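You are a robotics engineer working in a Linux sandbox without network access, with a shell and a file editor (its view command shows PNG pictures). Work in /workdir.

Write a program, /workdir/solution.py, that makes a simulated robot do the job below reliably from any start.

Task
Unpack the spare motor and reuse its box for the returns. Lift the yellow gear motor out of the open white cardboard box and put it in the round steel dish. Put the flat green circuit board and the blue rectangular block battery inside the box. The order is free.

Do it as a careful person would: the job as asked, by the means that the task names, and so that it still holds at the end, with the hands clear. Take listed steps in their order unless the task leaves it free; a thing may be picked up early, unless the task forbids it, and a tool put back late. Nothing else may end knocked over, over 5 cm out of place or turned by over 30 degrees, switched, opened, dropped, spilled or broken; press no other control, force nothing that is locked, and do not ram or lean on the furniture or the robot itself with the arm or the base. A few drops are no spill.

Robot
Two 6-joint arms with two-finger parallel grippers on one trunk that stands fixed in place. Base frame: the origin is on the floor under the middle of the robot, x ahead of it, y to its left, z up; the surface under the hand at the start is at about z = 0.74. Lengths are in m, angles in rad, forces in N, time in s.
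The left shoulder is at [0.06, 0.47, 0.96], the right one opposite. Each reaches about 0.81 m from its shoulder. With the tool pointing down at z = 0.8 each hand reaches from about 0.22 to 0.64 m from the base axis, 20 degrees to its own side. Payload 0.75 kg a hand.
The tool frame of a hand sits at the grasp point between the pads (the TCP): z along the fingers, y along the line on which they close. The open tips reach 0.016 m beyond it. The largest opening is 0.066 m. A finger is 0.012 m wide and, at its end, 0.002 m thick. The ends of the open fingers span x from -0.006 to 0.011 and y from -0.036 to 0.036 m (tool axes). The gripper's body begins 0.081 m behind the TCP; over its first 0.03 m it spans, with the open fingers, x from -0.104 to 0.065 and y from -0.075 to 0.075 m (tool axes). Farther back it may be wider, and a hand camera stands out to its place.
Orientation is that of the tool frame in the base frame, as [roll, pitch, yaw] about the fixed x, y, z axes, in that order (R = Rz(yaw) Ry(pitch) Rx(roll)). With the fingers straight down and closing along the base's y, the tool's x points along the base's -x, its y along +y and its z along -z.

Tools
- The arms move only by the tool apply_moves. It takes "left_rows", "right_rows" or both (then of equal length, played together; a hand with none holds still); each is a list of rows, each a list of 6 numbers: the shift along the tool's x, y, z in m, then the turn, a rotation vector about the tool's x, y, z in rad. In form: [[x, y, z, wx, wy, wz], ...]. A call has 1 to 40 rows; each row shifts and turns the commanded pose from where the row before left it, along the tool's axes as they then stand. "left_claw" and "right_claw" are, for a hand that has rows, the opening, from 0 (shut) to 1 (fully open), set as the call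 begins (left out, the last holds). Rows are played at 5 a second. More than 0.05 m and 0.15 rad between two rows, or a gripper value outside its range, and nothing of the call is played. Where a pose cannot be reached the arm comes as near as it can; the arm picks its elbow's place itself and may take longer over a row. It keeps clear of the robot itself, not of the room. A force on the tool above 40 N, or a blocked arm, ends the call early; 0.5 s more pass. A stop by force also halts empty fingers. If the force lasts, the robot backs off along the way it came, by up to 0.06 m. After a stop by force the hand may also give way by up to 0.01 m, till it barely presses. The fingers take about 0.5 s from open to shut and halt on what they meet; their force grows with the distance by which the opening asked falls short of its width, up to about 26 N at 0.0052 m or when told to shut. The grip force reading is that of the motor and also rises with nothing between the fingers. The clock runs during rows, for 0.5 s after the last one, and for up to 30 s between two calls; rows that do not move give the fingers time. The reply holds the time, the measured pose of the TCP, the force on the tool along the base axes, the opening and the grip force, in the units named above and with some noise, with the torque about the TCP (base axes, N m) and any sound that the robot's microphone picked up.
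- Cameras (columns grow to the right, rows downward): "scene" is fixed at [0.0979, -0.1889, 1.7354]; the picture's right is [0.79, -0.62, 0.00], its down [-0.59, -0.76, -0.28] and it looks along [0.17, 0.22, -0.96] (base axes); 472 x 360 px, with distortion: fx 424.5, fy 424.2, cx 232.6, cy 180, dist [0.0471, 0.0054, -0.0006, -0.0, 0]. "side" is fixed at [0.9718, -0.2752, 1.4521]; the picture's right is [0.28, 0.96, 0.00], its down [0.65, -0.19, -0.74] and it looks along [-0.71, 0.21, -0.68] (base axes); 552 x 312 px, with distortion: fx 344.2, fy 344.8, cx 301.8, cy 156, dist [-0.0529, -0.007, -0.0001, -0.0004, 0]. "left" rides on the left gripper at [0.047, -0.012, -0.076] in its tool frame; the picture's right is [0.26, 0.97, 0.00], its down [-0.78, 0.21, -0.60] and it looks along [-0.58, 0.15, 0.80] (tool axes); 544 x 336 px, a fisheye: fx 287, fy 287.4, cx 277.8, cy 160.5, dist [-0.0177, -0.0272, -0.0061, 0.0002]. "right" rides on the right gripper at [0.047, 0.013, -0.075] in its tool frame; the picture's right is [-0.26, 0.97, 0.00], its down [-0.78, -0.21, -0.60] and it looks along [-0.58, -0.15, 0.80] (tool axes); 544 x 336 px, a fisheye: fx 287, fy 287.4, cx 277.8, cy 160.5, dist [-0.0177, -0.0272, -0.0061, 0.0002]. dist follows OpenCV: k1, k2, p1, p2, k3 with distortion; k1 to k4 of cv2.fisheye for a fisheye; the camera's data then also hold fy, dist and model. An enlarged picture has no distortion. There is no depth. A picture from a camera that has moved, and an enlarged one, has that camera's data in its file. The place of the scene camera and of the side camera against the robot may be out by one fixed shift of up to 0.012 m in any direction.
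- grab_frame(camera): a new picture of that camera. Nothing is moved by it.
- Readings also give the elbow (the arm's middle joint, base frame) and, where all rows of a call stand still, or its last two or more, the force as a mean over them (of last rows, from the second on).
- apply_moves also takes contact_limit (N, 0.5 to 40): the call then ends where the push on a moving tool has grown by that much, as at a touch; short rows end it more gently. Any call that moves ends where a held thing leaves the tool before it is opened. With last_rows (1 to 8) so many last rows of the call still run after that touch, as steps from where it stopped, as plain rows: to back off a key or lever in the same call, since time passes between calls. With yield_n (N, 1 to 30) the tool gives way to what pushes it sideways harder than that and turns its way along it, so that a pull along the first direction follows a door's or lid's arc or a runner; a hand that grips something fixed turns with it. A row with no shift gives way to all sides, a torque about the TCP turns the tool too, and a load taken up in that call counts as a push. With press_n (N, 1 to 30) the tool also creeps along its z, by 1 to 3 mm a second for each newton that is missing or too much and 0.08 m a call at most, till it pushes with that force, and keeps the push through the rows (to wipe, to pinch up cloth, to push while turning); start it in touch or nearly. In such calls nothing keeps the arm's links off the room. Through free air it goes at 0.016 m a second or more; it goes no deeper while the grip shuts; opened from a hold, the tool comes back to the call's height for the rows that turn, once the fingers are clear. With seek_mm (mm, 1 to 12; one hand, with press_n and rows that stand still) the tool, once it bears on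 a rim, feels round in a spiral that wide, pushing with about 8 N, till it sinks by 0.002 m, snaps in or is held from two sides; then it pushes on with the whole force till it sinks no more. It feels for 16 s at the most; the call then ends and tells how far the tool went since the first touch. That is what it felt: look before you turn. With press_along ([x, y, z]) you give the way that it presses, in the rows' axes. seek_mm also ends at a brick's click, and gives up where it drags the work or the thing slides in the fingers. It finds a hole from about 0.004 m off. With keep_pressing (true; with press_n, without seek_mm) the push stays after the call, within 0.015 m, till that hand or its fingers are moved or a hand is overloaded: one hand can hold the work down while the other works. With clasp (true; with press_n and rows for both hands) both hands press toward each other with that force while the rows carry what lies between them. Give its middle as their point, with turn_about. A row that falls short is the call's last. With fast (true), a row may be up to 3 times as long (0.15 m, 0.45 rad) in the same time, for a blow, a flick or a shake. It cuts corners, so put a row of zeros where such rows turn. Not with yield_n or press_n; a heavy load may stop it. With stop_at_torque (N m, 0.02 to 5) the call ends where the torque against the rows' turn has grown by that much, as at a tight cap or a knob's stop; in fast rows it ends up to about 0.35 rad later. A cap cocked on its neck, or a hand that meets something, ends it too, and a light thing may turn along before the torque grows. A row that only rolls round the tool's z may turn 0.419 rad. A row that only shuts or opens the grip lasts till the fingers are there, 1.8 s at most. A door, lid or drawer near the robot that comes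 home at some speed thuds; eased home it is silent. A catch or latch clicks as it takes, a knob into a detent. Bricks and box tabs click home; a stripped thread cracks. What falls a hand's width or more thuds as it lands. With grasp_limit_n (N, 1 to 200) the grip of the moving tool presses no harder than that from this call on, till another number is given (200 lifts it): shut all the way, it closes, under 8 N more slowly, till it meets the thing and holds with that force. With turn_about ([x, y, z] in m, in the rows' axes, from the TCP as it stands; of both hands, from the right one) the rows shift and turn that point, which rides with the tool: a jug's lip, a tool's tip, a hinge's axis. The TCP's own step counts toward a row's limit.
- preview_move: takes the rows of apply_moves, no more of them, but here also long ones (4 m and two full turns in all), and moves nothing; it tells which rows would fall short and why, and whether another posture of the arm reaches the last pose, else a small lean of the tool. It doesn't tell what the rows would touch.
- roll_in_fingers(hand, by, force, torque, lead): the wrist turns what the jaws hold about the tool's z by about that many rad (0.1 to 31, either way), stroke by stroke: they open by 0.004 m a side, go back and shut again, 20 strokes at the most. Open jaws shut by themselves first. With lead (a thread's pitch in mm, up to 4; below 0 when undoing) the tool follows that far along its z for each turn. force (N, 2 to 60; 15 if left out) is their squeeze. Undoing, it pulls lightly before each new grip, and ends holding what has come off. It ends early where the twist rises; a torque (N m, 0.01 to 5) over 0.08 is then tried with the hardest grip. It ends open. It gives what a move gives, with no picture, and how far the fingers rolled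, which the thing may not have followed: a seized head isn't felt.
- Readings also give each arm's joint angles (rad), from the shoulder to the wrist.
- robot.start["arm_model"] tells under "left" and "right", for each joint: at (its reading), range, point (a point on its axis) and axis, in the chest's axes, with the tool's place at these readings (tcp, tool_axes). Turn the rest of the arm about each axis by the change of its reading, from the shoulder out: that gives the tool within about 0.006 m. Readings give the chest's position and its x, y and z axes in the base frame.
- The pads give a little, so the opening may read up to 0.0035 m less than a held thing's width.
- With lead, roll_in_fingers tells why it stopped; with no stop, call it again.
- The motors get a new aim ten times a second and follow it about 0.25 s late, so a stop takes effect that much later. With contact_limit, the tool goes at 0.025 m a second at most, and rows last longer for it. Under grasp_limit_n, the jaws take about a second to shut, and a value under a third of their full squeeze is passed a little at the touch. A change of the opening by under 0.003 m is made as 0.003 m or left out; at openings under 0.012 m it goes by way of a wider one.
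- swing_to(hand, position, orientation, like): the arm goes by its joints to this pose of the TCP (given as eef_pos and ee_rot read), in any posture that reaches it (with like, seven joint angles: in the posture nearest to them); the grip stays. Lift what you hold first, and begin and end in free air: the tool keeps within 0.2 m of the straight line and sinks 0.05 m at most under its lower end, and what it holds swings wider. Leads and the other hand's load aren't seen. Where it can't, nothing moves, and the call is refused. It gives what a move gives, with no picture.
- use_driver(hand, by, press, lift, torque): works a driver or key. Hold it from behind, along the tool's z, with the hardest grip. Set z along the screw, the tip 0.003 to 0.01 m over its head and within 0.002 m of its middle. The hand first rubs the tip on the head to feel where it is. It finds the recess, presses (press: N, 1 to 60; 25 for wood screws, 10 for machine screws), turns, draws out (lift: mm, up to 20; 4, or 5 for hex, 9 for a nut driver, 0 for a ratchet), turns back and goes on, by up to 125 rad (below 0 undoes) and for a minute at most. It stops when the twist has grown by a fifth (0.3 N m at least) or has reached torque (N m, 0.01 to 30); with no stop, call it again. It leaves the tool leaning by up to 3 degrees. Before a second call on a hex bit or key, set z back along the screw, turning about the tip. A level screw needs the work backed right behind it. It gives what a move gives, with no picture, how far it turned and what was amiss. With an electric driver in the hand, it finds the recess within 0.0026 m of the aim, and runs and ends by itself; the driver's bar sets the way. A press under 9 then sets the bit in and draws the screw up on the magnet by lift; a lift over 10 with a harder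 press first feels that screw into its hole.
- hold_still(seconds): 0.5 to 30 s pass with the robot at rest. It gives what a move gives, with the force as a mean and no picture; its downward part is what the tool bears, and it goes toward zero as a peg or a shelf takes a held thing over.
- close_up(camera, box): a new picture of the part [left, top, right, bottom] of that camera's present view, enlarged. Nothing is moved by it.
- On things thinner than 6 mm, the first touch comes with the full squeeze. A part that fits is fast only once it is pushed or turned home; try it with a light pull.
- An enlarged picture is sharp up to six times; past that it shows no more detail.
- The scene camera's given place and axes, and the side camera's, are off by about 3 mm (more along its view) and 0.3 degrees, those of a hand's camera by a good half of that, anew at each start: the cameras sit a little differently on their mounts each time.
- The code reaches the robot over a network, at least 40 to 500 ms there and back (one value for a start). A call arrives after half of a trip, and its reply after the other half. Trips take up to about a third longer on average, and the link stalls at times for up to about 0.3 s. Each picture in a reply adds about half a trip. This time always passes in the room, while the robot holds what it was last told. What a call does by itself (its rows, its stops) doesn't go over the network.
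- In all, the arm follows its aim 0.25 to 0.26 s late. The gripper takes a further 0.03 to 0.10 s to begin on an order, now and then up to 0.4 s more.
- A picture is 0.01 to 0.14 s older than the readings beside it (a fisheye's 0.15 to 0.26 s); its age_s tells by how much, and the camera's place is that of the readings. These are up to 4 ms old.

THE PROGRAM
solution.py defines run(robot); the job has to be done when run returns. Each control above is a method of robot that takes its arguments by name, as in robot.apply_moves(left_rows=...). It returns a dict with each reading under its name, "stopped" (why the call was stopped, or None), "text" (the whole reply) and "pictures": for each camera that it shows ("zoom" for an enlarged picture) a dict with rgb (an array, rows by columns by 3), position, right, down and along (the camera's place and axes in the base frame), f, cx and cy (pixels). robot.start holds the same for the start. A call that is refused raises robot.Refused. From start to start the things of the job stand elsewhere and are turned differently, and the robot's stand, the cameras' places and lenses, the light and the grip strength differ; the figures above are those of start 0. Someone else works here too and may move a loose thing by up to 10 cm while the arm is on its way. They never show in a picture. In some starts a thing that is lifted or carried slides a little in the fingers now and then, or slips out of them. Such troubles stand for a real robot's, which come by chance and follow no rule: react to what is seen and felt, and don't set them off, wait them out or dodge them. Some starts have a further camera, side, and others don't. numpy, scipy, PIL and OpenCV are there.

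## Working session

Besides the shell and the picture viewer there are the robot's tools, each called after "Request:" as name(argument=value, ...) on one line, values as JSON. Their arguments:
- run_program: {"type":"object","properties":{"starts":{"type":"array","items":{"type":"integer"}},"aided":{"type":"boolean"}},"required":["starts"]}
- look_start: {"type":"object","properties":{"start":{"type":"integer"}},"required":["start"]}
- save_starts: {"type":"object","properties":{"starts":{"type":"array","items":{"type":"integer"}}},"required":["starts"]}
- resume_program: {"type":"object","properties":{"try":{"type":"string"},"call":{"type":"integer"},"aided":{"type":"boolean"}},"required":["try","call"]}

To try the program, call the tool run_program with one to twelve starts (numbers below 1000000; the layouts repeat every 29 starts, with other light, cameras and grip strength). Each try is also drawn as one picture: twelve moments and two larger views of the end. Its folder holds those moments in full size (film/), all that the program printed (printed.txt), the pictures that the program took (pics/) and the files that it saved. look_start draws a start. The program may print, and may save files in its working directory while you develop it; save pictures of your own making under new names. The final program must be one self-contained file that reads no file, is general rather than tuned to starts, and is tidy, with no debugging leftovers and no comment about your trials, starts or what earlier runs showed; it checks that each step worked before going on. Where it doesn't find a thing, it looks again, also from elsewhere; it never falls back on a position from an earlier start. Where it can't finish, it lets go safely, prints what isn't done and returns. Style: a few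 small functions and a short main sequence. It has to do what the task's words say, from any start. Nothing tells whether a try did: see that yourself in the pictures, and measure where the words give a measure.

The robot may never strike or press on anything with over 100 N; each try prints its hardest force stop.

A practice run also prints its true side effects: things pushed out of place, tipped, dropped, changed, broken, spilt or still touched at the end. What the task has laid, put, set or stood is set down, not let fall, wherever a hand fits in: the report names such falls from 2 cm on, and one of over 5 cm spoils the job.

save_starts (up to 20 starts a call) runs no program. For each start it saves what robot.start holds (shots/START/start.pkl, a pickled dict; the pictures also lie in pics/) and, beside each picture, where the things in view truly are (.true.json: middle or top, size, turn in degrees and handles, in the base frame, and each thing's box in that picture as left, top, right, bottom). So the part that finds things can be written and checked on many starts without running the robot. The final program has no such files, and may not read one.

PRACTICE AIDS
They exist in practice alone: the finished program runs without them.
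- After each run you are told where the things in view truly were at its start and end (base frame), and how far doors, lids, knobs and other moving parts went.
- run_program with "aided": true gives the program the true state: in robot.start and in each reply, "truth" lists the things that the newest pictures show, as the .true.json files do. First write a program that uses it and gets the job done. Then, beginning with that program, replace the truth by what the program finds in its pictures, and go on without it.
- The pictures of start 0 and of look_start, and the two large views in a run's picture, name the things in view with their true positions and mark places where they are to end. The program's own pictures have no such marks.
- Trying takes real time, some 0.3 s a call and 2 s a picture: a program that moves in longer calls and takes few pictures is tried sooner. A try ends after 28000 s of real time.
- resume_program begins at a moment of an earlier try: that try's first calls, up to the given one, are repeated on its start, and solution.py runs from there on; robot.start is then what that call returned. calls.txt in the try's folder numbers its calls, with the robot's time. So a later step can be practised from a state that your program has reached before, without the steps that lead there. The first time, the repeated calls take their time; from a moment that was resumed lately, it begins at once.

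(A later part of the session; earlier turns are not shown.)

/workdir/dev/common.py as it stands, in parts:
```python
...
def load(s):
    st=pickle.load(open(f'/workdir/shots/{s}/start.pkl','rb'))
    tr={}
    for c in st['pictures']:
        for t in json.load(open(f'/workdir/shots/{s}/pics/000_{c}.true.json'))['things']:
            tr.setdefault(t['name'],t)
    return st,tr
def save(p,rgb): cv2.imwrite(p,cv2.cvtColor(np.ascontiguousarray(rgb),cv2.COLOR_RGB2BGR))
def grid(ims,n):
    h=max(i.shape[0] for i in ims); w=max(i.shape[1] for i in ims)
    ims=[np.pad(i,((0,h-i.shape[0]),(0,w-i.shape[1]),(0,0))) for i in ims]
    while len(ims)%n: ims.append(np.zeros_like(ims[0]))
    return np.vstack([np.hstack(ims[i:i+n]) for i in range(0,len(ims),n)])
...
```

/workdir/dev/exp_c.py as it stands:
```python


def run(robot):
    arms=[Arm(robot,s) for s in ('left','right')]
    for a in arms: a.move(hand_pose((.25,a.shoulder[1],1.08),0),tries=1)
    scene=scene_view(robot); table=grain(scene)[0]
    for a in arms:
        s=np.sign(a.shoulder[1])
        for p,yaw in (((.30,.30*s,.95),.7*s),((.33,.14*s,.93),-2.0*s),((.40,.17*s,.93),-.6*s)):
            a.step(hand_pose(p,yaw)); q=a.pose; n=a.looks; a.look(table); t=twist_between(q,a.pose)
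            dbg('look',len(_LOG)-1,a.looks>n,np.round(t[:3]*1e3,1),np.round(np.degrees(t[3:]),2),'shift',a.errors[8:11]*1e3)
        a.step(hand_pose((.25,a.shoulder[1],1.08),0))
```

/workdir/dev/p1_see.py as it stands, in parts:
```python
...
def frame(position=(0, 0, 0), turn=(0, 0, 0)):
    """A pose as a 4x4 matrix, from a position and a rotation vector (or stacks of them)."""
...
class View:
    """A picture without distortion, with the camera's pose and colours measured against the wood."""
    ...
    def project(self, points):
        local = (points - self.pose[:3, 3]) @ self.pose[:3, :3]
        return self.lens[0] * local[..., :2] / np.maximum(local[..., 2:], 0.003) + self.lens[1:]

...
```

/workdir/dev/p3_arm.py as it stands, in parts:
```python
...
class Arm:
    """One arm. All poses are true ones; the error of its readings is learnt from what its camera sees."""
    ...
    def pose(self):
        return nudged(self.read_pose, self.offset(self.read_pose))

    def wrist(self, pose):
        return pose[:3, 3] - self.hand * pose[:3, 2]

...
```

Request:
run_program(starts=[0,1,2,3,5,6,7,8,9,10,11,12], aided=true)

```text
start 0: the program ran to its end; ended at 51 s after 24 calls; force stops 0; side effects: none; picture: runs/009_start0/film.png
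truly, at the start (base frame, m): gear motor middle [0.383, -0.118, 0.766], turned 173.0 degrees; parts dish top [0.278, 0.113, 0.754], turned -13.0 degrees; blinker kit board middle [0.621, -0.073, 0.746], turned -120.0 degrees; spares box middle [0.385, -0.12, 0.788], turned 173.0 degrees; block battery middle [0.303, -0.242, 0.764], turned 82.0 degrees; steel parts dish middle [0.278, 0.113, 0.761], turned -13.0 degrees; foam pad middle [0.385, -0.12, 0.748], turned 173.0 degrees; red probe middle [0.478, -0.215, 0.745], turned -90.0 degrees; black probe middle [0.52, -0.215, 0.745], turned -90.0 degrees; green rechargeable cell middle [0.496, -0.1, 0.748], turned -90.0 degrees; soldering iron middle [0.506, 0.136, 0.78], turned -90.0 degrees; orange rechargeable cell middle [0.511, -0.1, 0.748], turned -90.0 degrees; black test lead plug middle [0.56, -0.38, 0.779], turned -90.0 degrees; red test lead middle [0.49, -0.394, 0.746]; blue rechargeable cell middle [0.526, -0.1, 0.748], turned -90.0 degrees; black test lead middle [0.552, -0.328, 0.746]
truly, at the end (base frame, m): gear motor middle [0.383, -0.118, 0.766], turned 173.0 degrees; parts dish top [0.278, 0.113, 0.754], turned -13.0 degrees; blinker kit board middle [0.621, -0.073, 0.746], turned -120.0 degrees; spares box middle [0.385, -0.12, 0.788], turned 173.0 degrees; block battery middle [0.303, -0.242, 0.764], turned 82.0 degrees; spares box lid middle [0.33, -0.5, 0.744], turned -90.0 degrees; microfibre cloth middle [0.339, 0.658, 0.761], its own corners [[0.384, 0.761, 0.743], [0.42, 0.645, 0.743], [0.289, 0.528, 0.743], [0.339, 0.717, 0.804]], 28% lying open; nail brush middle [0.5, 0.52, 0.757], turned -80.0 degrees; supply lead plug middle [0.513, 0.369, 0.768], turned -90.0 degrees; red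 test lead middle [0.49, -0.394, 0.746]; LED lamp board middle [0.505, 0.35, 0.749], turned -90.0 degrees; red test lead plug middle [0.56, -0.41, 0.779], turned -90.0 degrees; black test lead plug middle [0.56, -0.38, 0.779], turned -90.0 degrees
truly, parts that move: voltage dial turns from 0 (shut) to 270 (open) degrees: 0 at the start, 0 to 0 on the way, 0 at the end; heat dial turns from 0 (shut) to 270 (open) degrees: 0 at the start, 0 to 0 on the way, 0 at the end; motor axle turns from 0 (shut) to 360 (open) degrees: -0 at the start, -0 to -0 on the way, -0 at the end

start 1: the program ran to its end; ended at 43 s after 27 calls; force stops 0; side effects: none; picture: runs/009_start1/film.png
truly, at the start (base frame, m): gear motor middle [0.373, 0.009, 0.766], turned 19.0 degrees; parts dish top [0.342, 0.34, 0.754], turned -94.0 degrees; blinker kit board middle [0.618, 0.055, 0.746], turned 28.0 degrees; spares box middle [0.37, 0.01, 0.788], turned 19.0 degrees; block battery middle [0.387, -0.262, 0.764], turned -138.0 degrees; soldering iron middle [0.506, 0.236, 0.78], turned -90.0 degrees; steel parts dish middle [0.342, 0.34, 0.761], turned -94.0 degrees; iron stand middle [0.505, 0.222, 0.763], turned -90.0 degrees; foam pad middle [0.37, 0.01, 0.748], turned 19.0 degrees; tin of brass wool middle [0.59, 0.215, 0.755], turned -90.0 degrees; iron cord middle [0.583, 0.325, 0.751]; reel of solder middle [0.607, 0.15, 0.755], turned 150.0 degrees; green rechargeable cell middle [0.496, 0.0, 0.748], turned -90.0 degrees; orange rechargeable cell middle [0.511, 0.0, 0.748], turned -90.0 degrees; blue rechargeable cell middle [0.526, 0.0, 0.748], turned -90.0 degrees; cell tray middle [0.52, 0.0, 0.744], turned -90.0 degrees
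truly, at the end (base frame, m): gear motor middle [0.373, 0.009, 0.766], turned 19.0 degrees; parts dish top [0.342, 0.34, 0.754], turned -94.0 degrees; blinker kit board middle [0.618, 0.055, 0.746], turned 28.0 degrees; spares box middle [0.37, 0.01, 0.788], turned 19.0 degrees; block battery middle [0.387, -0.262, 0.764], turned -138.0 degrees; spares box lid middle [0.33, -0.4, 0.744], turned -90.0 degrees; steel parts dish middle [0.342, 0.34, 0.761], turned -94.0 degrees; supply lead plug middle [0.513, 0.469, 0.768], turned -90.0 degrees; LED lamp board middle [0.505, 0.45, 0.749], turned -90.0 degrees; nail brush middle [0.5, 0.62, 0.757], turned -80.0 degrees; microfibre cloth middle [0.339, 0.758, 0.761], its own corners [[0.384, 0.861, 0.743], [0.42, 0.745, 0.743], [0.289, 0.628, 0.743], [0.339, 0.817, 0.804]], 28% lying open; red test lead middle [0.49, -0.294, 0.746]; soldering iron middle [0.506, 0.236, 0.78], turned -90.0 degrees
truly, parts that move: switch plunger slides from 0 (shut) to 2 (open) mm: -0 at the start, -0 to -0 on the way, -0 at the end; meter dial turns from 0 (shut) to 270 (open) degrees: 0 at the start, 0 to 0 on the way, 0 at the end

start 2: the program ran to its end; ended at 57 s after 23 calls; force stops 0; side effects: none; picture: runs/009_start2/film.png
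truly, at the start (base frame, m): gear motor middle [0.358, -0.091, 0.766], turned 38.0 degrees; parts dish top [0.302, 0.16, 0.754], turned 164.0 degrees; blinker kit board middle [0.506, 0.026, 0.746], turned -163.0 degrees; spares box middle [0.355, -0.091, 0.788], turned 38.0 degrees; block battery middle [0.335, -0.269, 0.764], turned 24.0 degrees; foam pad middle [0.355, -0.091, 0.748], turned 38.0 degrees; red probe middle [0.478, -0.165, 0.745], turned -90.0 degrees; black probe middle [0.52, -0.165, 0.745], turned -90.0 degrees; steel parts dish middle [0.302, 0.16, 0.761], turned 164.0 degrees; red test lead middle [0.49, -0.344, 0.746]; black test lead plug middle [0.56, -0.33, 0.779], turned -90.0 degrees; black test lead middle [0.552, -0.278, 0.746]; green rechargeable cell middle [0.496, -0.05, 0.748], turned -90.0 degrees; red test lead plug middle [0.56, -0.36, 0.779], turned -90.0 degrees; orange rechargeable cell middle [0.511, -0.05, 0.748], turned -90.0 degrees; blue rechargeable cell middle [0.526, -0.05, 0.748], turned -90.0 degrees
truly, at the end (base frame, m): gear motor middle [0.358, -0.091, 0.766], turned 38.0 degrees; parts dish top [0.302, 0.16, 0.754], turned 164.0 degrees; blinker kit board middle [0.506, 0.026, 0.746], turned -163.0 degrees; spares box middle [0.355, -0.091, 0.788], turned 38.0 degrees; block battery middle [0.335, -0.269, 0.764], turned 24.0 degrees; spares box lid middle [0.33, -0.45, 0.744], turned -90.0 degrees; microfibre cloth middle [0.339, 0.708, 0.761], its own corners [[0.384, 0.811, 0.743], [0.42, 0.695, 0.743], [0.289, 0.578, 0.743], [0.339, 0.767, 0.804]], 28% lying open; supply lead plug middle [0.513, 0.419, 0.768], turned -90.0 degrees; nail brush middle [0.5, 0.57, 0.757], turned -80.0 degrees; red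 test lead middle [0.49, -0.344, 0.746]; LED lamp board middle [0.505, 0.4, 0.749], turned -90.0 degrees; red test lead plug middle [0.56, -0.36, 0.779], turned -90.0 degrees; black test lead plug middle [0.56, -0.33, 0.779], turned -90.0 degrees
truly, parts that move: voltage dial turns from 0 (shut) to 270 (open) degrees: 0 at the start, 0 to 0 on the way, 0 at the end; meter dial turns from 0 (shut) to 270 (open) degrees: 0 at the start, 0 to 0 on the way, 0 at the end

start 3: the program ran to its end; ended at 47 s after 24 calls; force stops 0; side effects: none; picture: runs/009_start3/film.png
truly, at the start (base frame, m): gear motor middle [0.323, -0.001, 0.766], turned -1.0 degrees; parts dish top [0.303, 0.241, 0.754], turned -83.0 degrees; blinker kit board middle [0.611, -0.053, 0.746], turned 73.0 degrees; spares box middle [0.32, 0.001, 0.788], turned -1.0 degrees; block battery middle [0.344, -0.254, 0.764], turned -87.0 degrees; foam pad middle [0.32, 0.001, 0.748], turned -1.0 degrees; green rechargeable cell middle [0.496, -0.1, 0.748], turned -90.0 degrees; orange rechargeable cell middle [0.511, -0.1, 0.748], turned -90.0 degrees; red probe middle [0.478, -0.215, 0.745], turned -90.0 degrees; blue rechargeable cell middle [0.526, -0.1, 0.748], turned -90.0 degrees; cell tray middle [0.52, -0.1, 0.744], turned -90.0 degrees; purple rechargeable cell middle [0.541, -0.1, 0.748], turned -90.0 degrees; black probe middle [0.52, -0.215, 0.745], turned -90.0 degrees; steel parts dish middle [0.303, 0.241, 0.761], turned -83.0 degrees; soldering iron middle [0.506, 0.136, 0.78], turned -90.0 degrees; chip carrier foam middle [0.625, -0.145, 0.744], turned -90.0 degrees
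truly, at the end (base frame, m): gear motor middle [0.323, -0.001, 0.766], turned -1.0 degrees; parts dish top [0.303, 0.241, 0.754], turned -83.0 degrees; blinker kit board middle [0.611, -0.053, 0.746], turned 73.0 degrees; spares box middle [0.32, 0.001, 0.788], turned -1.0 degrees; block battery middle [0.344, -0.254, 0.764], turned -87.0 degrees; spares box lid middle [0.33, -0.5, 0.744], turned -90.0 degrees; microfibre cloth middle [0.339, 0.658, 0.761], its own corners [[0.384, 0.761, 0.743], [0.42, 0.645, 0.743], [0.289, 0.528, 0.743], [0.339, 0.717, 0.804]], 28% lying open; steel parts dish middle [0.303, 0.241, 0.761], turned -83.0 degrees; nail brush middle [0.5, 0.52, 0.757], turned -80.0 degrees; red test lead middle [0.49, -0.394, 0.746]; supply lead plug middle [0.513, 0.369, 0.768], turned -90.0 degrees; LED lamp board middle [0.505, 0.35, 0.749], turned -90.0 degrees; red test lead plug middle [0.56, -0.41, 0.779], turned -90.0 degrees; black test lead plug middle [0.56, -0.38, 0.779], turned -90.0 degrees
truly, parts that move: voltage dial turns from 0 (shut) to 270 (open) degrees: 0 at the start, 0 to 0 on the way, 0 at the end; motor axle turns from 0 (shut) to 360 (open) degrees: -0 at the start, -0 to -0 on the way, -0 at the end

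start 5: the program ran to its end; ended at 52 s after 27 calls; force stops 0; side effects: none; picture: runs/009_start5/film.png
truly, at the start (base frame, m): gear motor middle [0.301, -0.03, 0.766], turned -89.0 degrees; parts dish top [0.283, 0.261, 0.754], turned -173.0 degrees; blinker kit board middle [0.587, 0.05, 0.746], turned 107.0 degrees; spares box middle [0.303, -0.027, 0.788], turned -89.0 degrees; block battery middle [0.366, -0.296, 0.764], turned 38.0 degrees; black test lead plug middle [0.51, -0.28, 0.779], turned -90.0 degrees; red probe middle [0.428, -0.115, 0.745], turned -90.0 degrees; red test lead plug middle [0.51, -0.31, 0.779], turned -90.0 degrees; red test lead middle [0.44, -0.294, 0.746]; motor axle middle [0.281, -0.042, 0.763], turned to -0.0 degrees (shut 0.0, open 360.0); soldering iron middle [0.456, 0.236, 0.78], turned -90.0 degrees; foam pad middle [0.303, -0.027, 0.748], turned -89.0 degrees; black probe middle [0.47, -0.115, 0.745], turned -90.0 degrees; steel parts dish middle [0.283, 0.261, 0.761], turned -173.0 degrees; black test lead middle [0.502, -0.228, 0.746]; green rechargeable cell middle [0.446, 0.0, 0.748], turned -90.0 degrees
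truly, at the end (base frame, m): gear motor middle [0.301, -0.03, 0.766], turned -89.0 degrees; parts dish top [0.283, 0.261, 0.754], turned -173.0 degrees; blinker kit board middle [0.587, 0.05, 0.746], turned 107.0 degrees; spares box middle [0.303, -0.027, 0.788], turned -89.0 degrees; block battery middle [0.366, -0.296, 0.764], turned 38.0 degrees; spares box lid middle [0.28, -0.4, 0.744], turned -90.0 degrees; supply lead plug middle [0.463, 0.469, 0.768], turned -90.0 degrees; steel parts dish middle [0.283, 0.261, 0.761], turned -173.0 degrees; LED lamp board middle [0.455, 0.45, 0.749], turned -90.0 degrees; switch plunger middle [0.507, -0.57, 0.779], slid to -0.0 (shut 0.0, open 0.002); push switch middle [0.507, -0.558, 0.774], turned -1.0 degrees; push switch middle [0.507, -0.578, 0.779], turned -180.0 degrees; nail brush middle [0.45, 0.62, 0.757], turned -80.0 degrees; switch plunger middle [0.521, -0.561, 0.783], slid to -0.0 (shut 0.0, open 0.002); switch plunger middle [0.514, -0.561, 0.774], slid to -0.0 (shut 0.0, open 0.002); push switch middle [0.514, -0.57, 0.774], turned -9.0 degrees
truly, parts that move: motor axle turns from 0 (shut) to 360 (open) degrees: -0 at the start, -0 to -0 on the way, -0 at the end; meter dial turns from 0 (shut) to 270 (open) degrees: 0 at the start, 0 to 0 on the way, 0 at the end; switch plunger slides from 0 (shut) to 2 (open) mm: -0 at the start, -0 to -0 on the way, -0 at the end; voltage dial turns from 0 (shut) to 270 (open) degrees: 0 at the start, 0 to 0 on the way, 0 at the end

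start 6: the program ran to its end; ended at 50 s after 23 calls; force stops 0; side effects: none; picture: runs/009_start6/film.png
truly, at the start (base frame, m): gear motor middle [0.322, 0.033, 0.766], turned 44.0 degrees; parts dish top [0.311, 0.296, 0.754], turned -173.0 degrees; blinker kit board middle [0.612, 0.154, 0.746], turned 154.0 degrees; spares box middle [0.319, 0.033, 0.788], turned 44.0 degrees; block battery middle [0.357, -0.151, 0.764], turned 153.0 degrees; soldering iron middle [0.506, 0.336, 0.78], turned -90.0 degrees; foam pad middle [0.319, 0.033, 0.748], turned 44.0 degrees; iron stand middle [0.505, 0.322, 0.763], turned -90.0 degrees; red probe middle [0.478, -0.015, 0.745], turned -90.0 degrees; steel parts dish middle [0.311, 0.296, 0.761], turned -173.0 degrees; red test lead middle [0.49, -0.194, 0.746]; tin of brass wool middle [0.59, 0.315, 0.755], turned -90.0 degrees; black test lead plug middle [0.56, -0.18, 0.779], turned -90.0 degrees; black probe middle [0.52, -0.015, 0.745], turned -90.0 degrees; spares box lid middle [0.33, -0.3, 0.744], turned -90.0 degrees; red test lead plug middle [0.56, -0.21, 0.779], turned -90.0 degrees
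truly, at the end (base frame, m): gear motor middle [0.322, 0.033, 0.766], turned 44.0 degrees; parts dish top [0.311, 0.296, 0.754], turned -173.0 degrees; blinker kit board middle [0.612, 0.154, 0.746], turned 154.0 degrees; spares box middle [0.319, 0.033, 0.788], turned 44.0 degrees; block battery middle [0.357, -0.151, 0.764], turned 153.0 degrees; steel parts dish middle [0.311, 0.296, 0.761], turned -173.0 degrees; spares box lid middle [0.33, -0.3, 0.744], turned -90.0 degrees; soldering iron middle [0.506, 0.336, 0.78], turned -90.0 degrees; supply lead plug middle [0.513, 0.569, 0.768], turned -90.0 degrees; LED lamp board middle [0.505, 0.55, 0.749], turned -90.0 degrees; iron stand middle [0.505, 0.322, 0.763], turned -90.0 degrees; push switch bin middle [0.57, -0.477, 0.765], turned -90.0 degrees
truly, parts that move: meter dial turns from 0 (shut) to 270 (open) degrees: 0 at the start, 0 to 0 on the way, 0 at the end; motor axle turns from 0 (shut) to 360 (open) degrees: -0 at the start, -0 to -0 on the way, -0 at the end; switch plunger slides from 0 (shut) to 2 (open) mm: -0 at the start, -0 to -0 on the way, -0 at the end

start 7: the program ran to its end; ended at 43 s after 24 calls; force stops 0; side effects: none; picture: runs/009_start7/film.png
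truly, at the start (base frame, m): gear motor middle [0.309, -0.092, 0.766], turned -154.0 degrees; parts dish top [0.263, 0.114, 0.754], turned 178.0 degrees; blinker kit board middle [0.599, -0.091, 0.746], turned -10.0 degrees; spares box middle [0.312, -0.093, 0.788], turned -154.0 degrees; block battery middle [0.249, -0.245, 0.764], turned 64.0 degrees; soldering iron middle [0.456, 0.086, 0.78], turned -90.0 degrees; steel parts dish middle [0.263, 0.114, 0.761], turned 178.0 degrees; iron stand middle [0.455, 0.072, 0.763], turned -90.0 degrees; foam pad middle [0.312, -0.093, 0.748], turned -154.0 degrees; tin of brass wool middle [0.54, 0.065, 0.755], turned -90.0 degrees; iron cord middle [0.533, 0.175, 0.751]; reel of solder middle [0.557, 0.0, 0.755], turned 150.0 degrees; supply lead plug middle [0.463, 0.319, 0.768], turned -90.0 degrees; LED lamp board middle [0.455, 0.3, 0.749], turned -90.0 degrees; heat dial middle [0.627, 0.068, 0.775], turned to 0.0 degrees (shut 0.0, open 270.0); green rechargeable cell middle [0.446, -0.15, 0.748], turned -90.0 degrees
truly, at the end (base frame, m): gear motor middle [0.309, -0.092, 0.766], turned -154.0 degrees; parts dish top [0.263, 0.114, 0.754], turned 178.0 degrees; blinker kit board middle [0.599, -0.091, 0.746], turned -10.0 degrees; spares box middle [0.312, -0.093, 0.788], turned -154.0 degrees; block battery middle [0.249, -0.245, 0.764], turned 64.0 degrees; spares box lid middle [0.28, -0.55, 0.744], turned -90.0 degrees; microfibre cloth middle [0.289, 0.608, 0.761], its own corners [[0.334, 0.711, 0.743], [0.37, 0.595, 0.743], [0.239, 0.478, 0.743], [0.289, 0.667, 0.804]], 28% lying open; nail brush middle [0.45, 0.47, 0.757], turned -80.0 degrees; red test lead middle [0.44, -0.444, 0.746]; red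 test lead plug middle [0.51, -0.46, 0.779], turned -90.0 degrees; supply lead plug middle [0.463, 0.319, 0.768], turned -90.0 degrees; black test lead plug middle [0.51, -0.43, 0.779], turned -90.0 degrees; LED lamp board middle [0.455, 0.3, 0.749], turned -90.0 degrees; cross screwdriver middle [0.525, 0.45, 0.755], turned -86.0 degrees; red probe middle [0.428, -0.265, 0.745], turned -90.0 degrees; black test lead middle [0.502, -0.378, 0.746]
truly, parts that move: heat dial turns from 0 (shut) to 270 (open) degrees: 0 at the start, 0 to 0 on the way, 0 at the end; voltage dial turns from 0 (shut) to 270 (open) degrees: 0 at the start, 0 to 0 on the way, 0 at the end; station power key slides from 0 (shut) to 2 (open) mm: -0 at the start, -0 to -0 on the way, -0 at the end; motor axle turns from 0 (shut) to 360 (open) degrees: -0 at the start, -0 to -0 on the way, -0 at the end

start 8: the program ran to its end; ended at 44 s after 25 calls; force stops 0; side effects: none; picture: runs/009_start8/film.png
truly, at the start (base frame, m): gear motor middle [0.317, -0.064, 0.766], turned -161.0 degrees; parts dish top [0.287, 0.143, 0.754], turned 69.0 degrees; blinker kit board middle [0.621, -0.062, 0.746], turned 163.0 degrees; spares box middle [0.32, -0.065, 0.788], turned -161.0 degrees; block battery middle [0.411, -0.326, 0.764], turned -106.0 degrees; steel parts dish middle [0.287, 0.143, 0.761], turned 69.0 degrees; motor axle middle [0.299, -0.049, 0.763], turned to -0.0 degrees (shut 0.0, open 360.0); soldering iron middle [0.506, 0.136, 0.78], turned -90.0 degrees; foam pad middle [0.32, -0.065, 0.748], turned -161.0 degrees; iron stand middle [0.505, 0.122, 0.763], turned -90.0 degrees; tin of brass wool middle [0.59, 0.115, 0.755], turned -90.0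 degrees; green rechargeable cell middle [0.496, -0.1, 0.748], turned -90.0 degrees; orange rechargeable cell middle [0.511, -0.1, 0.748], turned -90.0 degrees; black test lead plug middle [0.56, -0.38, 0.779], turned -90.0 degrees; blue rechargeable cell middle [0.526, -0.1, 0.748], turned -90.0 degrees; red test lead plug middle [0.56, -0.41, 0.779], turned -90.0 degrees
truly, at the end (base frame, m): gear motor middle [0.317, -0.064, 0.766], turned -161.0 degrees; parts dish top [0.287, 0.143, 0.754], turned 69.0 degrees; blinker kit board middle [0.621, -0.062, 0.746], turned 163.0 degrees; spares box middle [0.32, -0.065, 0.788], turned -161.0 degrees; block battery middle [0.411, -0.326, 0.764], turned -106.0 degrees; spares box lid middle [0.33, -0.5, 0.744], turned -90.0 degrees; microfibre cloth middle [0.339, 0.658, 0.761], its own corners [[0.384, 0.761, 0.743], [0.42, 0.645, 0.743], [0.289, 0.528, 0.743], [0.339, 0.717, 0.804]], 28% lying open; nail brush middle [0.5, 0.52, 0.757], turned -80.0 degrees; supply lead plug middle [0.513, 0.369, 0.768], turned -90.0 degrees; red test lead middle [0.49, -0.394, 0.746]; LED lamp board middle [0.505, 0.35, 0.749], turned -90.0 degrees; red test lead plug middle [0.56, -0.41, 0.779], turned -90.0 degrees; black test lead plug middle [0.56, -0.38, 0.779], turned -90.0 degrees
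truly, parts that move: motor axle turns from 0 (shut) to 360 (open) degrees: -0 at the start, -0 to -0 on the way, -0 at the end; meter dial turns from 0 (shut) to 270 (open) degrees: 0 at the start, 0 to 0 on the way, 0 at the end

start 9: the program ran to its end; ended at 48 s after 22 calls; force stops 0; side effects: none; picture: runs/009_start9/film.png
truly, at the start (base frame, m): gear motor middle [0.392, -0.043, 0.766], turned -114.0 degrees; parts dish top [0.531, 0.137, 0.754], turned -117.0 degrees; blinker kit board middle [0.629, -0.295, 0.746], turned -52.0 degrees; spares box middle [0.395, -0.042, 0.788], turned -114.0 degrees; block battery middle [0.244, -0.124, 0.764], turned 118.0 degrees; foam pad middle [0.395, -0.042, 0.748], turned -114.0 degrees; steel parts dish middle [0.531, 0.137, 0.761], turned -117.0 degrees; green rechargeable cell middle [0.492, -0.209, 0.748], turned -135.0 degrees; red probe middle [0.398, -0.278, 0.745], turned -135.0 degrees; soldering iron middle [0.666, -0.049, 0.78], turned -135.0 degrees; orange rechargeable cell middle [0.503, -0.22, 0.748], turned -135.0 degrees; black probe middle [0.428, -0.308, 0.745], turned -135.0 degrees; iron stand middle [0.655, -0.059, 0.763], turned -135.0 degrees; black test lead plug middle [0.34, -0.453, 0.779], turned -135.0 degrees; cell tray middle [0.509, -0.226, 0.744], turned -135.0 degrees; blue rechargeable cell middle [0.513, -0.23, 0.748], turned -135.0 degrees
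truly, at the end (base frame, m): gear motor middle [0.392, -0.043, 0.766], turned -114.0 degrees; parts dish top [0.531, 0.137, 0.754], turned -117.0 degrees; blinker kit board middle [0.629, -0.295, 0.746], turned -52.0 degrees; spares box middle [0.395, -0.042, 0.788], turned -114.0 degrees; block battery middle [0.244, -0.124, 0.764], turned 118.0 degrees; red test lead plug middle [0.318, -0.474, 0.779], turned -135.0 degrees; black test lead plug middle [0.34, -0.453, 0.779], turned -135.0 degrees; meter dial middle [0.364, -0.498, 0.778], turned to 0.0 degrees (shut 0.0, open 270.0); red test lead middle [0.28, -0.413, 0.746]; multimeter middle [0.371, -0.506, 0.758], turned -135.0 degrees; black test lead middle [0.37, -0.41, 0.746]; new carbon filter middle [0.271, -0.599, 0.745], turned -135.0 degrees; push switch middle [0.141, -0.647, 0.774], turned -46.0 degrees; push switch middle [0.15, -0.661, 0.775], turned -123.0 degrees; push switch middle [0.127, -0.661, 0.779], turned 135.0 degrees; push switch middle [0.138, -0.66, 0.774], turned -54.0 degrees
truly, parts that move: meter dial turns from 0 (shut) to 270 (open) degrees: 0 at the start, 0 to 0 on the way, 0 at the end; front case latch turns from 0 (shut) to 178 (open) degrees: 178 at the start, 178 to 178 on the way, 178 at the end; kitchen scale tare button slides from 0 (shut) to 2 (open) mm: -0 at the start, -0 to -0 on the way, -0 at the end

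start 10: the program ran to its end; ended at 47 s after 23 calls; force stops 0; side effects: none; picture: runs/009_start10/film.png
truly, at the start (base frame, m): gear motor middle [0.401, 0.008, 0.766], turned -163.0 degrees; parts dish top [0.36, 0.177, 0.754], turned -82.0 degrees; blinker kit board middle [0.532, -0.031, 0.746], turned -128.0 degrees; spares box middle [0.404, 0.007, 0.788], turned -163.0 degrees; block battery middle [0.421, -0.216, 0.764], turned 137.0 degrees; steel parts dish middle [0.36, 0.177, 0.761], turned -82.0 degrees; foam pad middle [0.404, 0.007, 0.748], turned -163.0 degrees; soldering iron middle [0.606, 0.136, 0.78], turned -90.0 degrees; iron stand middle [0.605, 0.122, 0.763], turned -90.0 degrees; green rechargeable cell middle [0.596, -0.1, 0.748], turned -90.0 degrees; red probe middle [0.578, -0.215, 0.745], turned -90.0 degrees; orange rechargeable cell middle [0.611, -0.1, 0.748], turned -90.0 degrees; blue rechargeable cell middle [0.626, -0.1, 0.748], turned -90.0 degrees; cell tray middle [0.62, -0.1, 0.744], turned -90.0 degrees; purple rechargeable cell middle [0.641, -0.1, 0.748], turned -90.0 degrees; black probe middle [0.62, -0.215, 0.745], turned -90.0 degrees
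truly, at the end (base frame, m): gear motor middle [0.401, 0.008, 0.766], turned -163.0 degrees; parts dish top [0.36, 0.177, 0.754], turned -82.0 degrees; blinker kit board middle [0.532, -0.031, 0.746], turned -128.0 degrees; spares box middle [0.404, 0.007, 0.788], turned -163.0 degrees; block battery middle [0.421, -0.216, 0.764], turned 137.0 degrees; spares box lid middle [0.43, -0.5, 0.744], turned -90.0 degrees; microfibre cloth middle [0.439, 0.658, 0.761], its own corners [[0.484, 0.761, 0.743], [0.52, 0.645, 0.743], [0.389, 0.528, 0.743], [0.439, 0.717, 0.804]], 28% lying open

start 11: the program ran to its end; ended at 47 s after 22 calls; force stops 0; side effects: none; picture: runs/009_start11/film.png
truly, at the start (base frame, m): gear motor middle [0.373, -0.022, 0.766], turned 33.0 degrees; parts dish top [0.282, 0.245, 0.754], turned -71.0 degrees; blinker kit board middle [0.57, 0.015, 0.746], turned -90.0 degrees; spares box middle [0.37, -0.022, 0.788], turned 33.0 degrees; block battery middle [0.367, -0.196, 0.764], turned 0.0 degrees; steel parts dish middle [0.282, 0.245, 0.761], turned -71.0 degrees; soldering iron middle [0.506, 0.186, 0.78], turned -90.0 degrees; foam pad middle [0.37, -0.022, 0.748], turned 33.0 degrees; iron stand middle [0.505, 0.172, 0.763], turned -90.0 degrees; green rechargeable cell middle [0.496, -0.05, 0.748], turned -90.0 degrees; orange rechargeable cell middle [0.511, -0.05, 0.748], turned -90.0 degrees; tin of brass wool middle [0.59, 0.165, 0.755], turned -90.0 degrees; blue rechargeable cell middle [0.526, -0.05, 0.748], turned -90.0 degrees; cell tray middle [0.52, -0.05, 0.744], turned -90.0 degrees; red probe middle [0.478, -0.165, 0.745], turned -90.0 degrees; purple rechargeable cell middle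 [0.541, -0.05, 0.748], turned -90.0 degrees
truly, at the end (base frame, m): gear motor middle [0.373, -0.022, 0.766], turned 33.0 degrees; parts dish top [0.282, 0.245, 0.754], turned -71.0 degrees; blinker kit board middle [0.57, 0.015, 0.746], turned -90.0 degrees; spares box middle [0.37, -0.022, 0.788], turned 33.0 degrees; block battery middle [0.367, -0.196, 0.764], turned 0.0 degrees; spares box lid middle [0.33, -0.45, 0.744], turned -90.0 degrees; steel parts dish middle [0.282, 0.245, 0.761], turned -71.0 degrees; microfibre cloth middle [0.339, 0.708, 0.761], its own corners [[0.384, 0.811, 0.743], [0.42, 0.695, 0.743], [0.289, 0.578, 0.743], [0.339, 0.767, 0.804]], 28% lying open; supply lead plug middle [0.513, 0.419, 0.768], turned -90.0 degrees; nail brush middle [0.5, 0.57, 0.757], turned -80.0 degrees; red test lead middle [0.49, -0.344, 0.746]; LED lamp board middle [0.505, 0.4, 0.749], turned -90.0 degrees; red test lead plug middle [0.56, -0.36, 0.779], turned -90.0 degrees; black test lead plug middle [0.56, -0.33, 0.779], turned -90.0 degrees; push switch middle [0.557, -0.628, 0.779], turned -180.0 degrees
truly, parts that move: meter dial turns from 0 (shut) to 270 (open) degrees: 0 at the start, 0 to 0 on the way, 0 at the end

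start 12: the program ran to its end; ended at 46 s after 26 calls; force stops 0; side effects: none; picture: runs/009_start12/film.png
truly, at the start (base frame, m): gear motor middle [0.416, -0.079, 0.766], turned 107.0 degrees; parts dish top [0.544, 0.141, 0.754], turned 98.0 degrees; blinker kit board middle [0.636, -0.281, 0.746], turned 118.0 degrees; spares box middle [0.414, -0.082, 0.788], turned 107.0 degrees; block battery middle [0.218, -0.228, 0.764], turned 128.0 degrees; red probe middle [0.398, -0.278, 0.745], turned -135.0 degrees; black probe middle [0.428, -0.308, 0.745], turned -135.0 degrees; black test lead plug middle [0.34, -0.453, 0.779], turned -135.0 degrees; green rechargeable cell middle [0.492, -0.209, 0.748], turned -135.0 degrees; orange rechargeable cell middle [0.502, -0.22, 0.748], turned -135.0 degrees; black test lead middle [0.37, -0.41, 0.746]; blue rechargeable cell middle [0.513, -0.23, 0.748], turned -135.0 degrees; foam pad middle [0.414, -0.082, 0.748], turned 107.0 degrees; red test lead middle [0.28, -0.413, 0.746]; red test lead plug middle [0.318, -0.474, 0.779], turned -135.0 degrees; cell tray middle [0.509, -0.226, 0.744], turned -135.0 degrees
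truly, at the end (base frame, m): gear motor middle [0.416, -0.079, 0.766], turned 107.0 degrees; parts dish top [0.544, 0.141, 0.754], turned 98.0 degrees; blinker kit board middle [0.636, -0.281, 0.746], turned 118.0 degrees; spares box middle [0.414, -0.082, 0.788], turned 107.0 degrees; block battery middle [0.218, -0.228, 0.764], turned 128.0 degrees; red test lead plug middle [0.318, -0.474, 0.779], turned -135.0 degrees; black test lead plug middle [0.34, -0.453, 0.779], turned -135.0 degrees; meter dial middle [0.364, -0.499, 0.778], turned to 0.0 degrees (shut 0.0, open 270.0); red test lead middle [0.28, -0.413, 0.746]; multimeter middle [0.371, -0.506, 0.758], turned -135.0 degrees; new carbon filter middle [0.271, -0.599, 0.745], turned -135.0 degrees; black test lead middle [0.37, -0.41, 0.746]; push switch middle [0.14, -0.647, 0.774], turned -46.0 degrees; push switch middle [0.159, -0.665, 0.775], turned -133.0 degrees; push switch middle [0.15, -0.661, 0.775], turned -123.0 degrees; push switch middle [0.127, -0.661, 0.779], turned 135.0 degrees
truly, parts that move: meter dial turns from 0 (shut) to 270 (open) degrees: 0 at the start, 0 to 0 on the way, 0 at the end; front case latch turns from 0 (shut) to 178 (open) degrees: 178 at the start, 178 to 178 on the way, 178 at the end; kitchen scale tare button slides from 0 (shut) to 2 (open) mm: -0 at the start, -0 to -0 on the way, -0 at the end; switch plunger slides from 0 (shut) to 2 (open) mm: -0 at the start, -0 to -0 on the way, -0 at the end
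```

```bash
cd /workdir/dev
cat > cache9.py <<'E'
import sys,pickle,os
exec(open('p1_see.py').read()+open('p2_find.py').read()+open('p3_arm.py').read()+open('exp_c.py').read())
def dbg(*a): pass
class Replay:
    def __init__(s,L): s.L=L; s.k=0; s.start=L[0][2]
    def __getattr__(s,n):
        def f(**k):
            s.k+=1; assert s.L[s.k][0]==n,(n,s.L[s.k][0]); return s.L[s.k][2]
        return f
os.makedirs('c9',exist_ok=True)
for s in (0,1,2,3,5,6,7,8,9,10,11,12):
    L=pickle.load(open(f'../runs/009_start{s}/log.pkl','rb')); _LOG=[0]
    V=[]; sv=scene_view; lk=Arm.look
    def scene_view(r): v=sv(r); V.append(v); return v
    A=set()
    def look(a,t): v=lk(a,t); V.append(v); A.add(a); return v
    Arm.look=look
    run(Replay(L)); scene_view=sv; Arm.look=lk
    out=[]
    for a in sorted(A,key=lambda a:a.side):
        T=[]
        for n,k,r in L:
            if a.side+'_rows' in k:
                p=frame(r[a.side+'_eef_pos'],Rotation.from_euler('xyz',r[a.side+'_ee_rot']).as_rotvec()); o=a.wrist(p)-a.shoulder; d=np.linalg.norm(o)
                T.append(abs(np.dot(r[a.side+'_ft_force'],o/d))*np.sqrt(.303**2-d*d/4))
        out.append('%s looks %d shift %s tau %.1f'%(a.side,a.looks,np.round(a.errors[8:11]*1e3,1),max(T)))
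    print(s,out)
    pickle.dump(([(v.rgb,v.seen>0,v.lens,v.pose) for v in V],np.mean([a.errors[8:11] for a in A],0)),open(f'c9/{s}.pkl','wb'))
E
python3 cache9.py; for s in 0 1 2 3 5 6 7 8 9 10 11 12; do echo $s $(grep look ../runs/009_start$s/dbg.txt | awk 'NR==3||NR==6' | sed 's/shift.*//; s/look [0-9]*//') $(grep real ../runs/009_start$s/dbg.txt); done
```

```text
0 ['left looks 3 shift [-7.1  9.1 -0.1] tau 2.9', 'right looks 3 shift [ 1.2  5.5 -0.4] tau 3.4']
1 ['left looks 3 shift [-7.9  2.2  0.4] tau 3.4', 'right looks 3 shift [-12.7   5.2  -0.2] tau 3.4']
2 ['left looks 3 shift [ 5.3 -0.7  0.4] tau 2.9', 'right looks 3 shift [-0.3 -4.1  0. ] tau 3.0']
3 ['left looks 3 shift [1.1 6.2 1.8] tau 3.2', 'right looks 3 shift [0.2 6.2 0.8] tau 3.0']
5 ['left looks 3 shift [-2.6  8.4  0.4] tau 3.5', 'right looks 3 shift [-1.8  2.8  0.9] tau 3.0']
6 ['left looks 3 shift [ 5.9 -1.1  1.2] tau 3.0', 'right looks 3 shift [ 4.9 -3.7  0.9] tau 3.4']
7 ['left looks 3 shift [4.7 3.  1.3] tau 3.4', 'right looks 3 shift [11.3 -1.3  0.7] tau 2.7']
8 ['left looks 3 shift [-7.9  2.5 -0.3] tau 3.3', 'right looks 3 shift [-3.4 -1.9  0.1] tau 3.0']
9 ['left looks 2 shift [-8.3 -0.3 -0.6] tau 3.4', 'right looks 3 shift [ 2.5 -1.6  0.5] tau 3.6']
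10 ['left looks 3 shift [ 6.7 -2.8  0.7] tau 3.3', 'right looks 3 shift [-0.2  5.4 -0. ] tau 3.5']
11 ['left looks 3 shift [1.8 3.3 0.6] tau 3.1', 'right looks 3 shift [0.  3.5 1.2] tau 3.5']
12 ['left looks 2 shift [ 3.4  2.  -0.2] tau 3.5', 'right looks 3 shift [4.  2.3 0.8] tau 3.2']
0 True [0.6 0.7 0.1] [-0.02 -0.05 -0.04] True [-0.1 1. -0.6] [-0.09 -0.01 -0.02] real time 88 calls 25
1 True [-0.2 0.3 -0.6] [-0.03 -0.14 -0.08] True [ 0.5 -1.1 -0.6] [-0.02 -0.06 -0.06] real time 84 calls 28
2 True [-0.2 -0.1 0.3] [-0.09 -0.13 -0.04] True [ 0.3 -0.3 -0.3] [-0. -0.03 -0.02] real time 92 calls 24
3 True [-0.6 -1.4 -0.2] [-0.07 -0.03 0.01] True [-0.5 1.1 0.3] [ 0.07 -0.04 0.05] real time 85 calls 25
5 True [ 0. -0.9 -0.2] [ 0.09 -0.03 -0.02] True [-0.2 1. 0. ] [ 0.07 -0.01 -0.02] real time 97 calls 28
6 True [-0.1 0.1 0.2] [-0.03 -0.04 0.02] True [ 0.7 -0.9 -0.4] [ 0.03 -0.04 0.04] real time 84 calls 24
7 True [-0.6 0. 0.1] [-0.06 -0.02 -0.09] True [-0.2 0.5 -0.6] [-0.03 0.01 0.01] real time 84 calls 25
8 True [-0.1 -0.2 0.7] [-0.04 -0.07 -0.01] True [ 0. -0.1 -0.8] [ 0.04 -0.03 -0.07] real time 85 calls 26
9 True [ 0.2 -0.6 0.7] [ 0.12 0.24 -0.06] True [ 0.8 -1. -0.6] [ 0. -0.02 0.01] real time 87 calls 23
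10 True [-0.4 -1. 0.8] [-0.03 -0.2 -0.01] True [ 0. -0.1 1.2] [ 0.12 -0.16 0.01] real time 86 calls 24
11 True [ 0.2 -0.2 0.1] [ 0.03 -0.03 0.01] True [ 0.2 -0.3 -0.1] [ 0.03 -0.08 -0.02] real time 81 calls 23
12 True [ 2.1 -1.9 1.8] [ 0.26 -0.07 0.01] True [ 0.5 -0.3 -0.7] [-0.04 0.03 -0. ] real time 91 calls 27
```

```bash
cd /workdir/dev; cat > d9.py <<'E'
import pickle
from common import load,save,grid
STARTS=(0,1,2,3,5,6,7,8,9,10,11,12)
def views(s):
    V,shift=pickle.load(open(f'c9/{s}.pkl','rb')); return [View(*v) for v in V],shift,load(s)[1]
def centre(tr,n): return np.array(tr[n].get('centre',tr[n].get('top')))
def crop(v,p,r,size=128):
    u=v.project(p[None])[0]; k=v.lens[0]*r/((p-v.pose[:3,3])@v.pose[:3,2]); s=size/2/k
    return cv2.warpAffine(v.rgb,np.array([[s,0,size/2-s*u[0]],[0,s,size/2-s*u[1]]]),(size,size),flags=cv2.INTER_CUBIC)
E
cat > v4.py <<'E'
exec(open('p1_see.py').read()+open('d9.py').read())
rows=[[] for _ in range(7)]
for s in STARTS:
    V,sh,tr=views(s)
    for i,(n,r) in enumerate((('block battery',.035),('gear motor',.06),('blinker kit board',.06),('steel parts dish',.1),('spares box',.1))):
        rows[i].append(crop(V[0],centre(tr,n)+sh,r))
    b=centre(tr,'block battery')+sh
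    rows[5].append(crop(V[4],b,.035)); rows[6].append(crop(V[5],b,.035))
save('h.png',grid(sum(rows,[]),12))
E
python3 v4.py
```

```text
Traceback (most recent call last):
  File "/workdir/dev/v4.py", line 6, in <module>
    rows[i].append(crop(V[0],centre(tr,n)+sh,r))
                             ~~~~~~^^^^^^
  File "<string>", line 237, in centre
KeyError: 'steel parts dish'
```

View /workdir/dev/h.png

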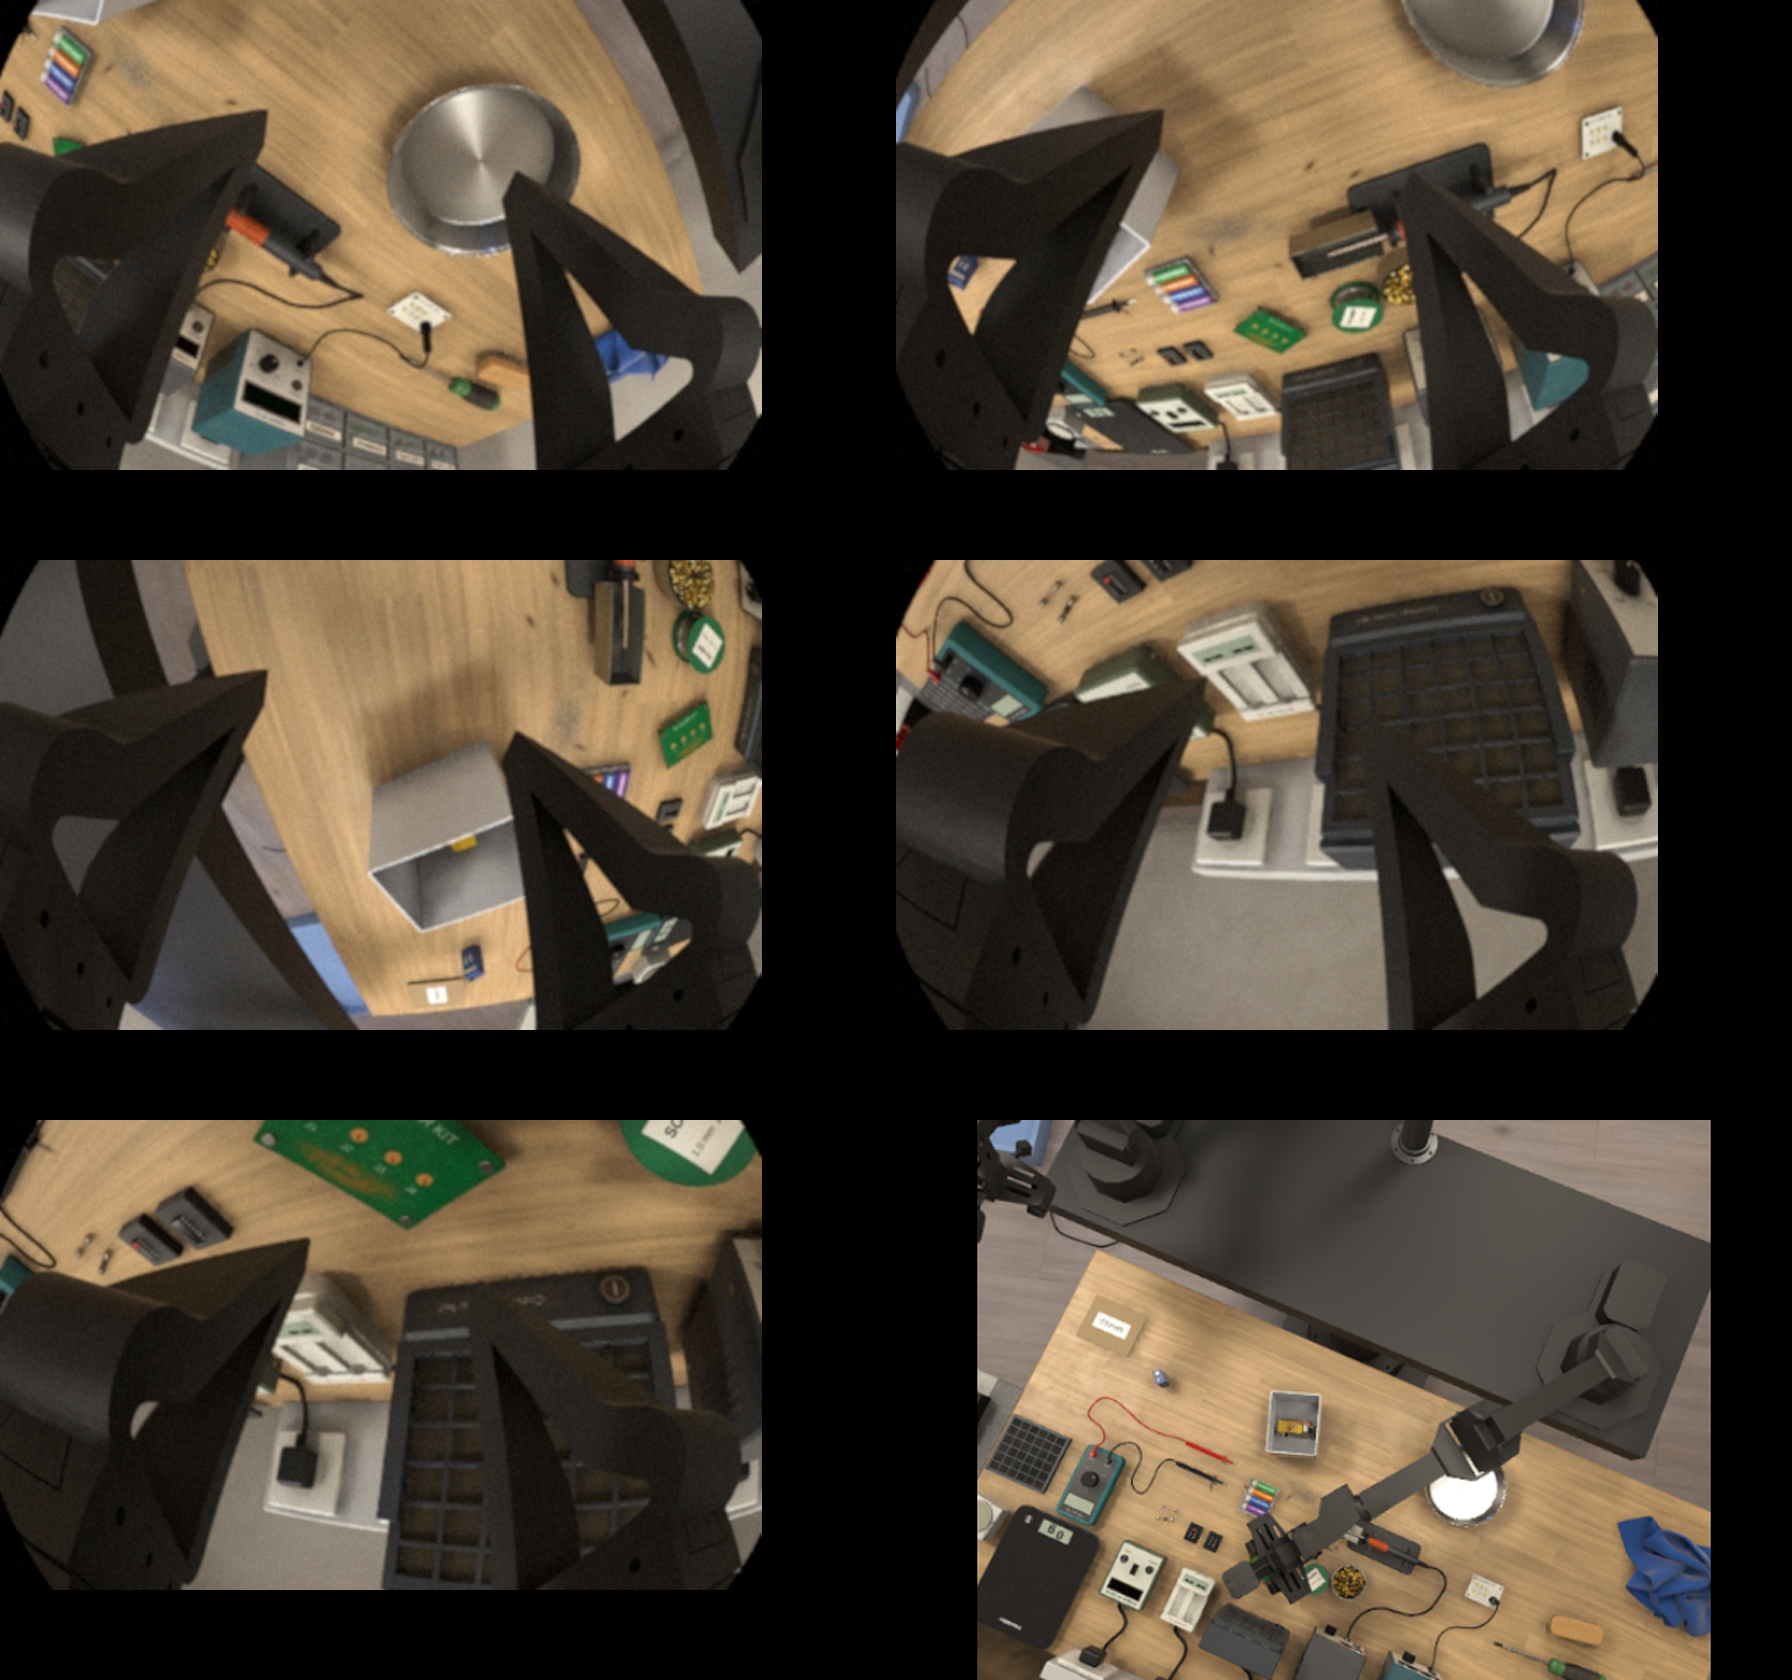

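```bash
cd /workdir/dev; sed -i "s/'steel parts dish'/'parts dish'/" v4.py; python3 v4.py && echo ok
```

```text
ok
```

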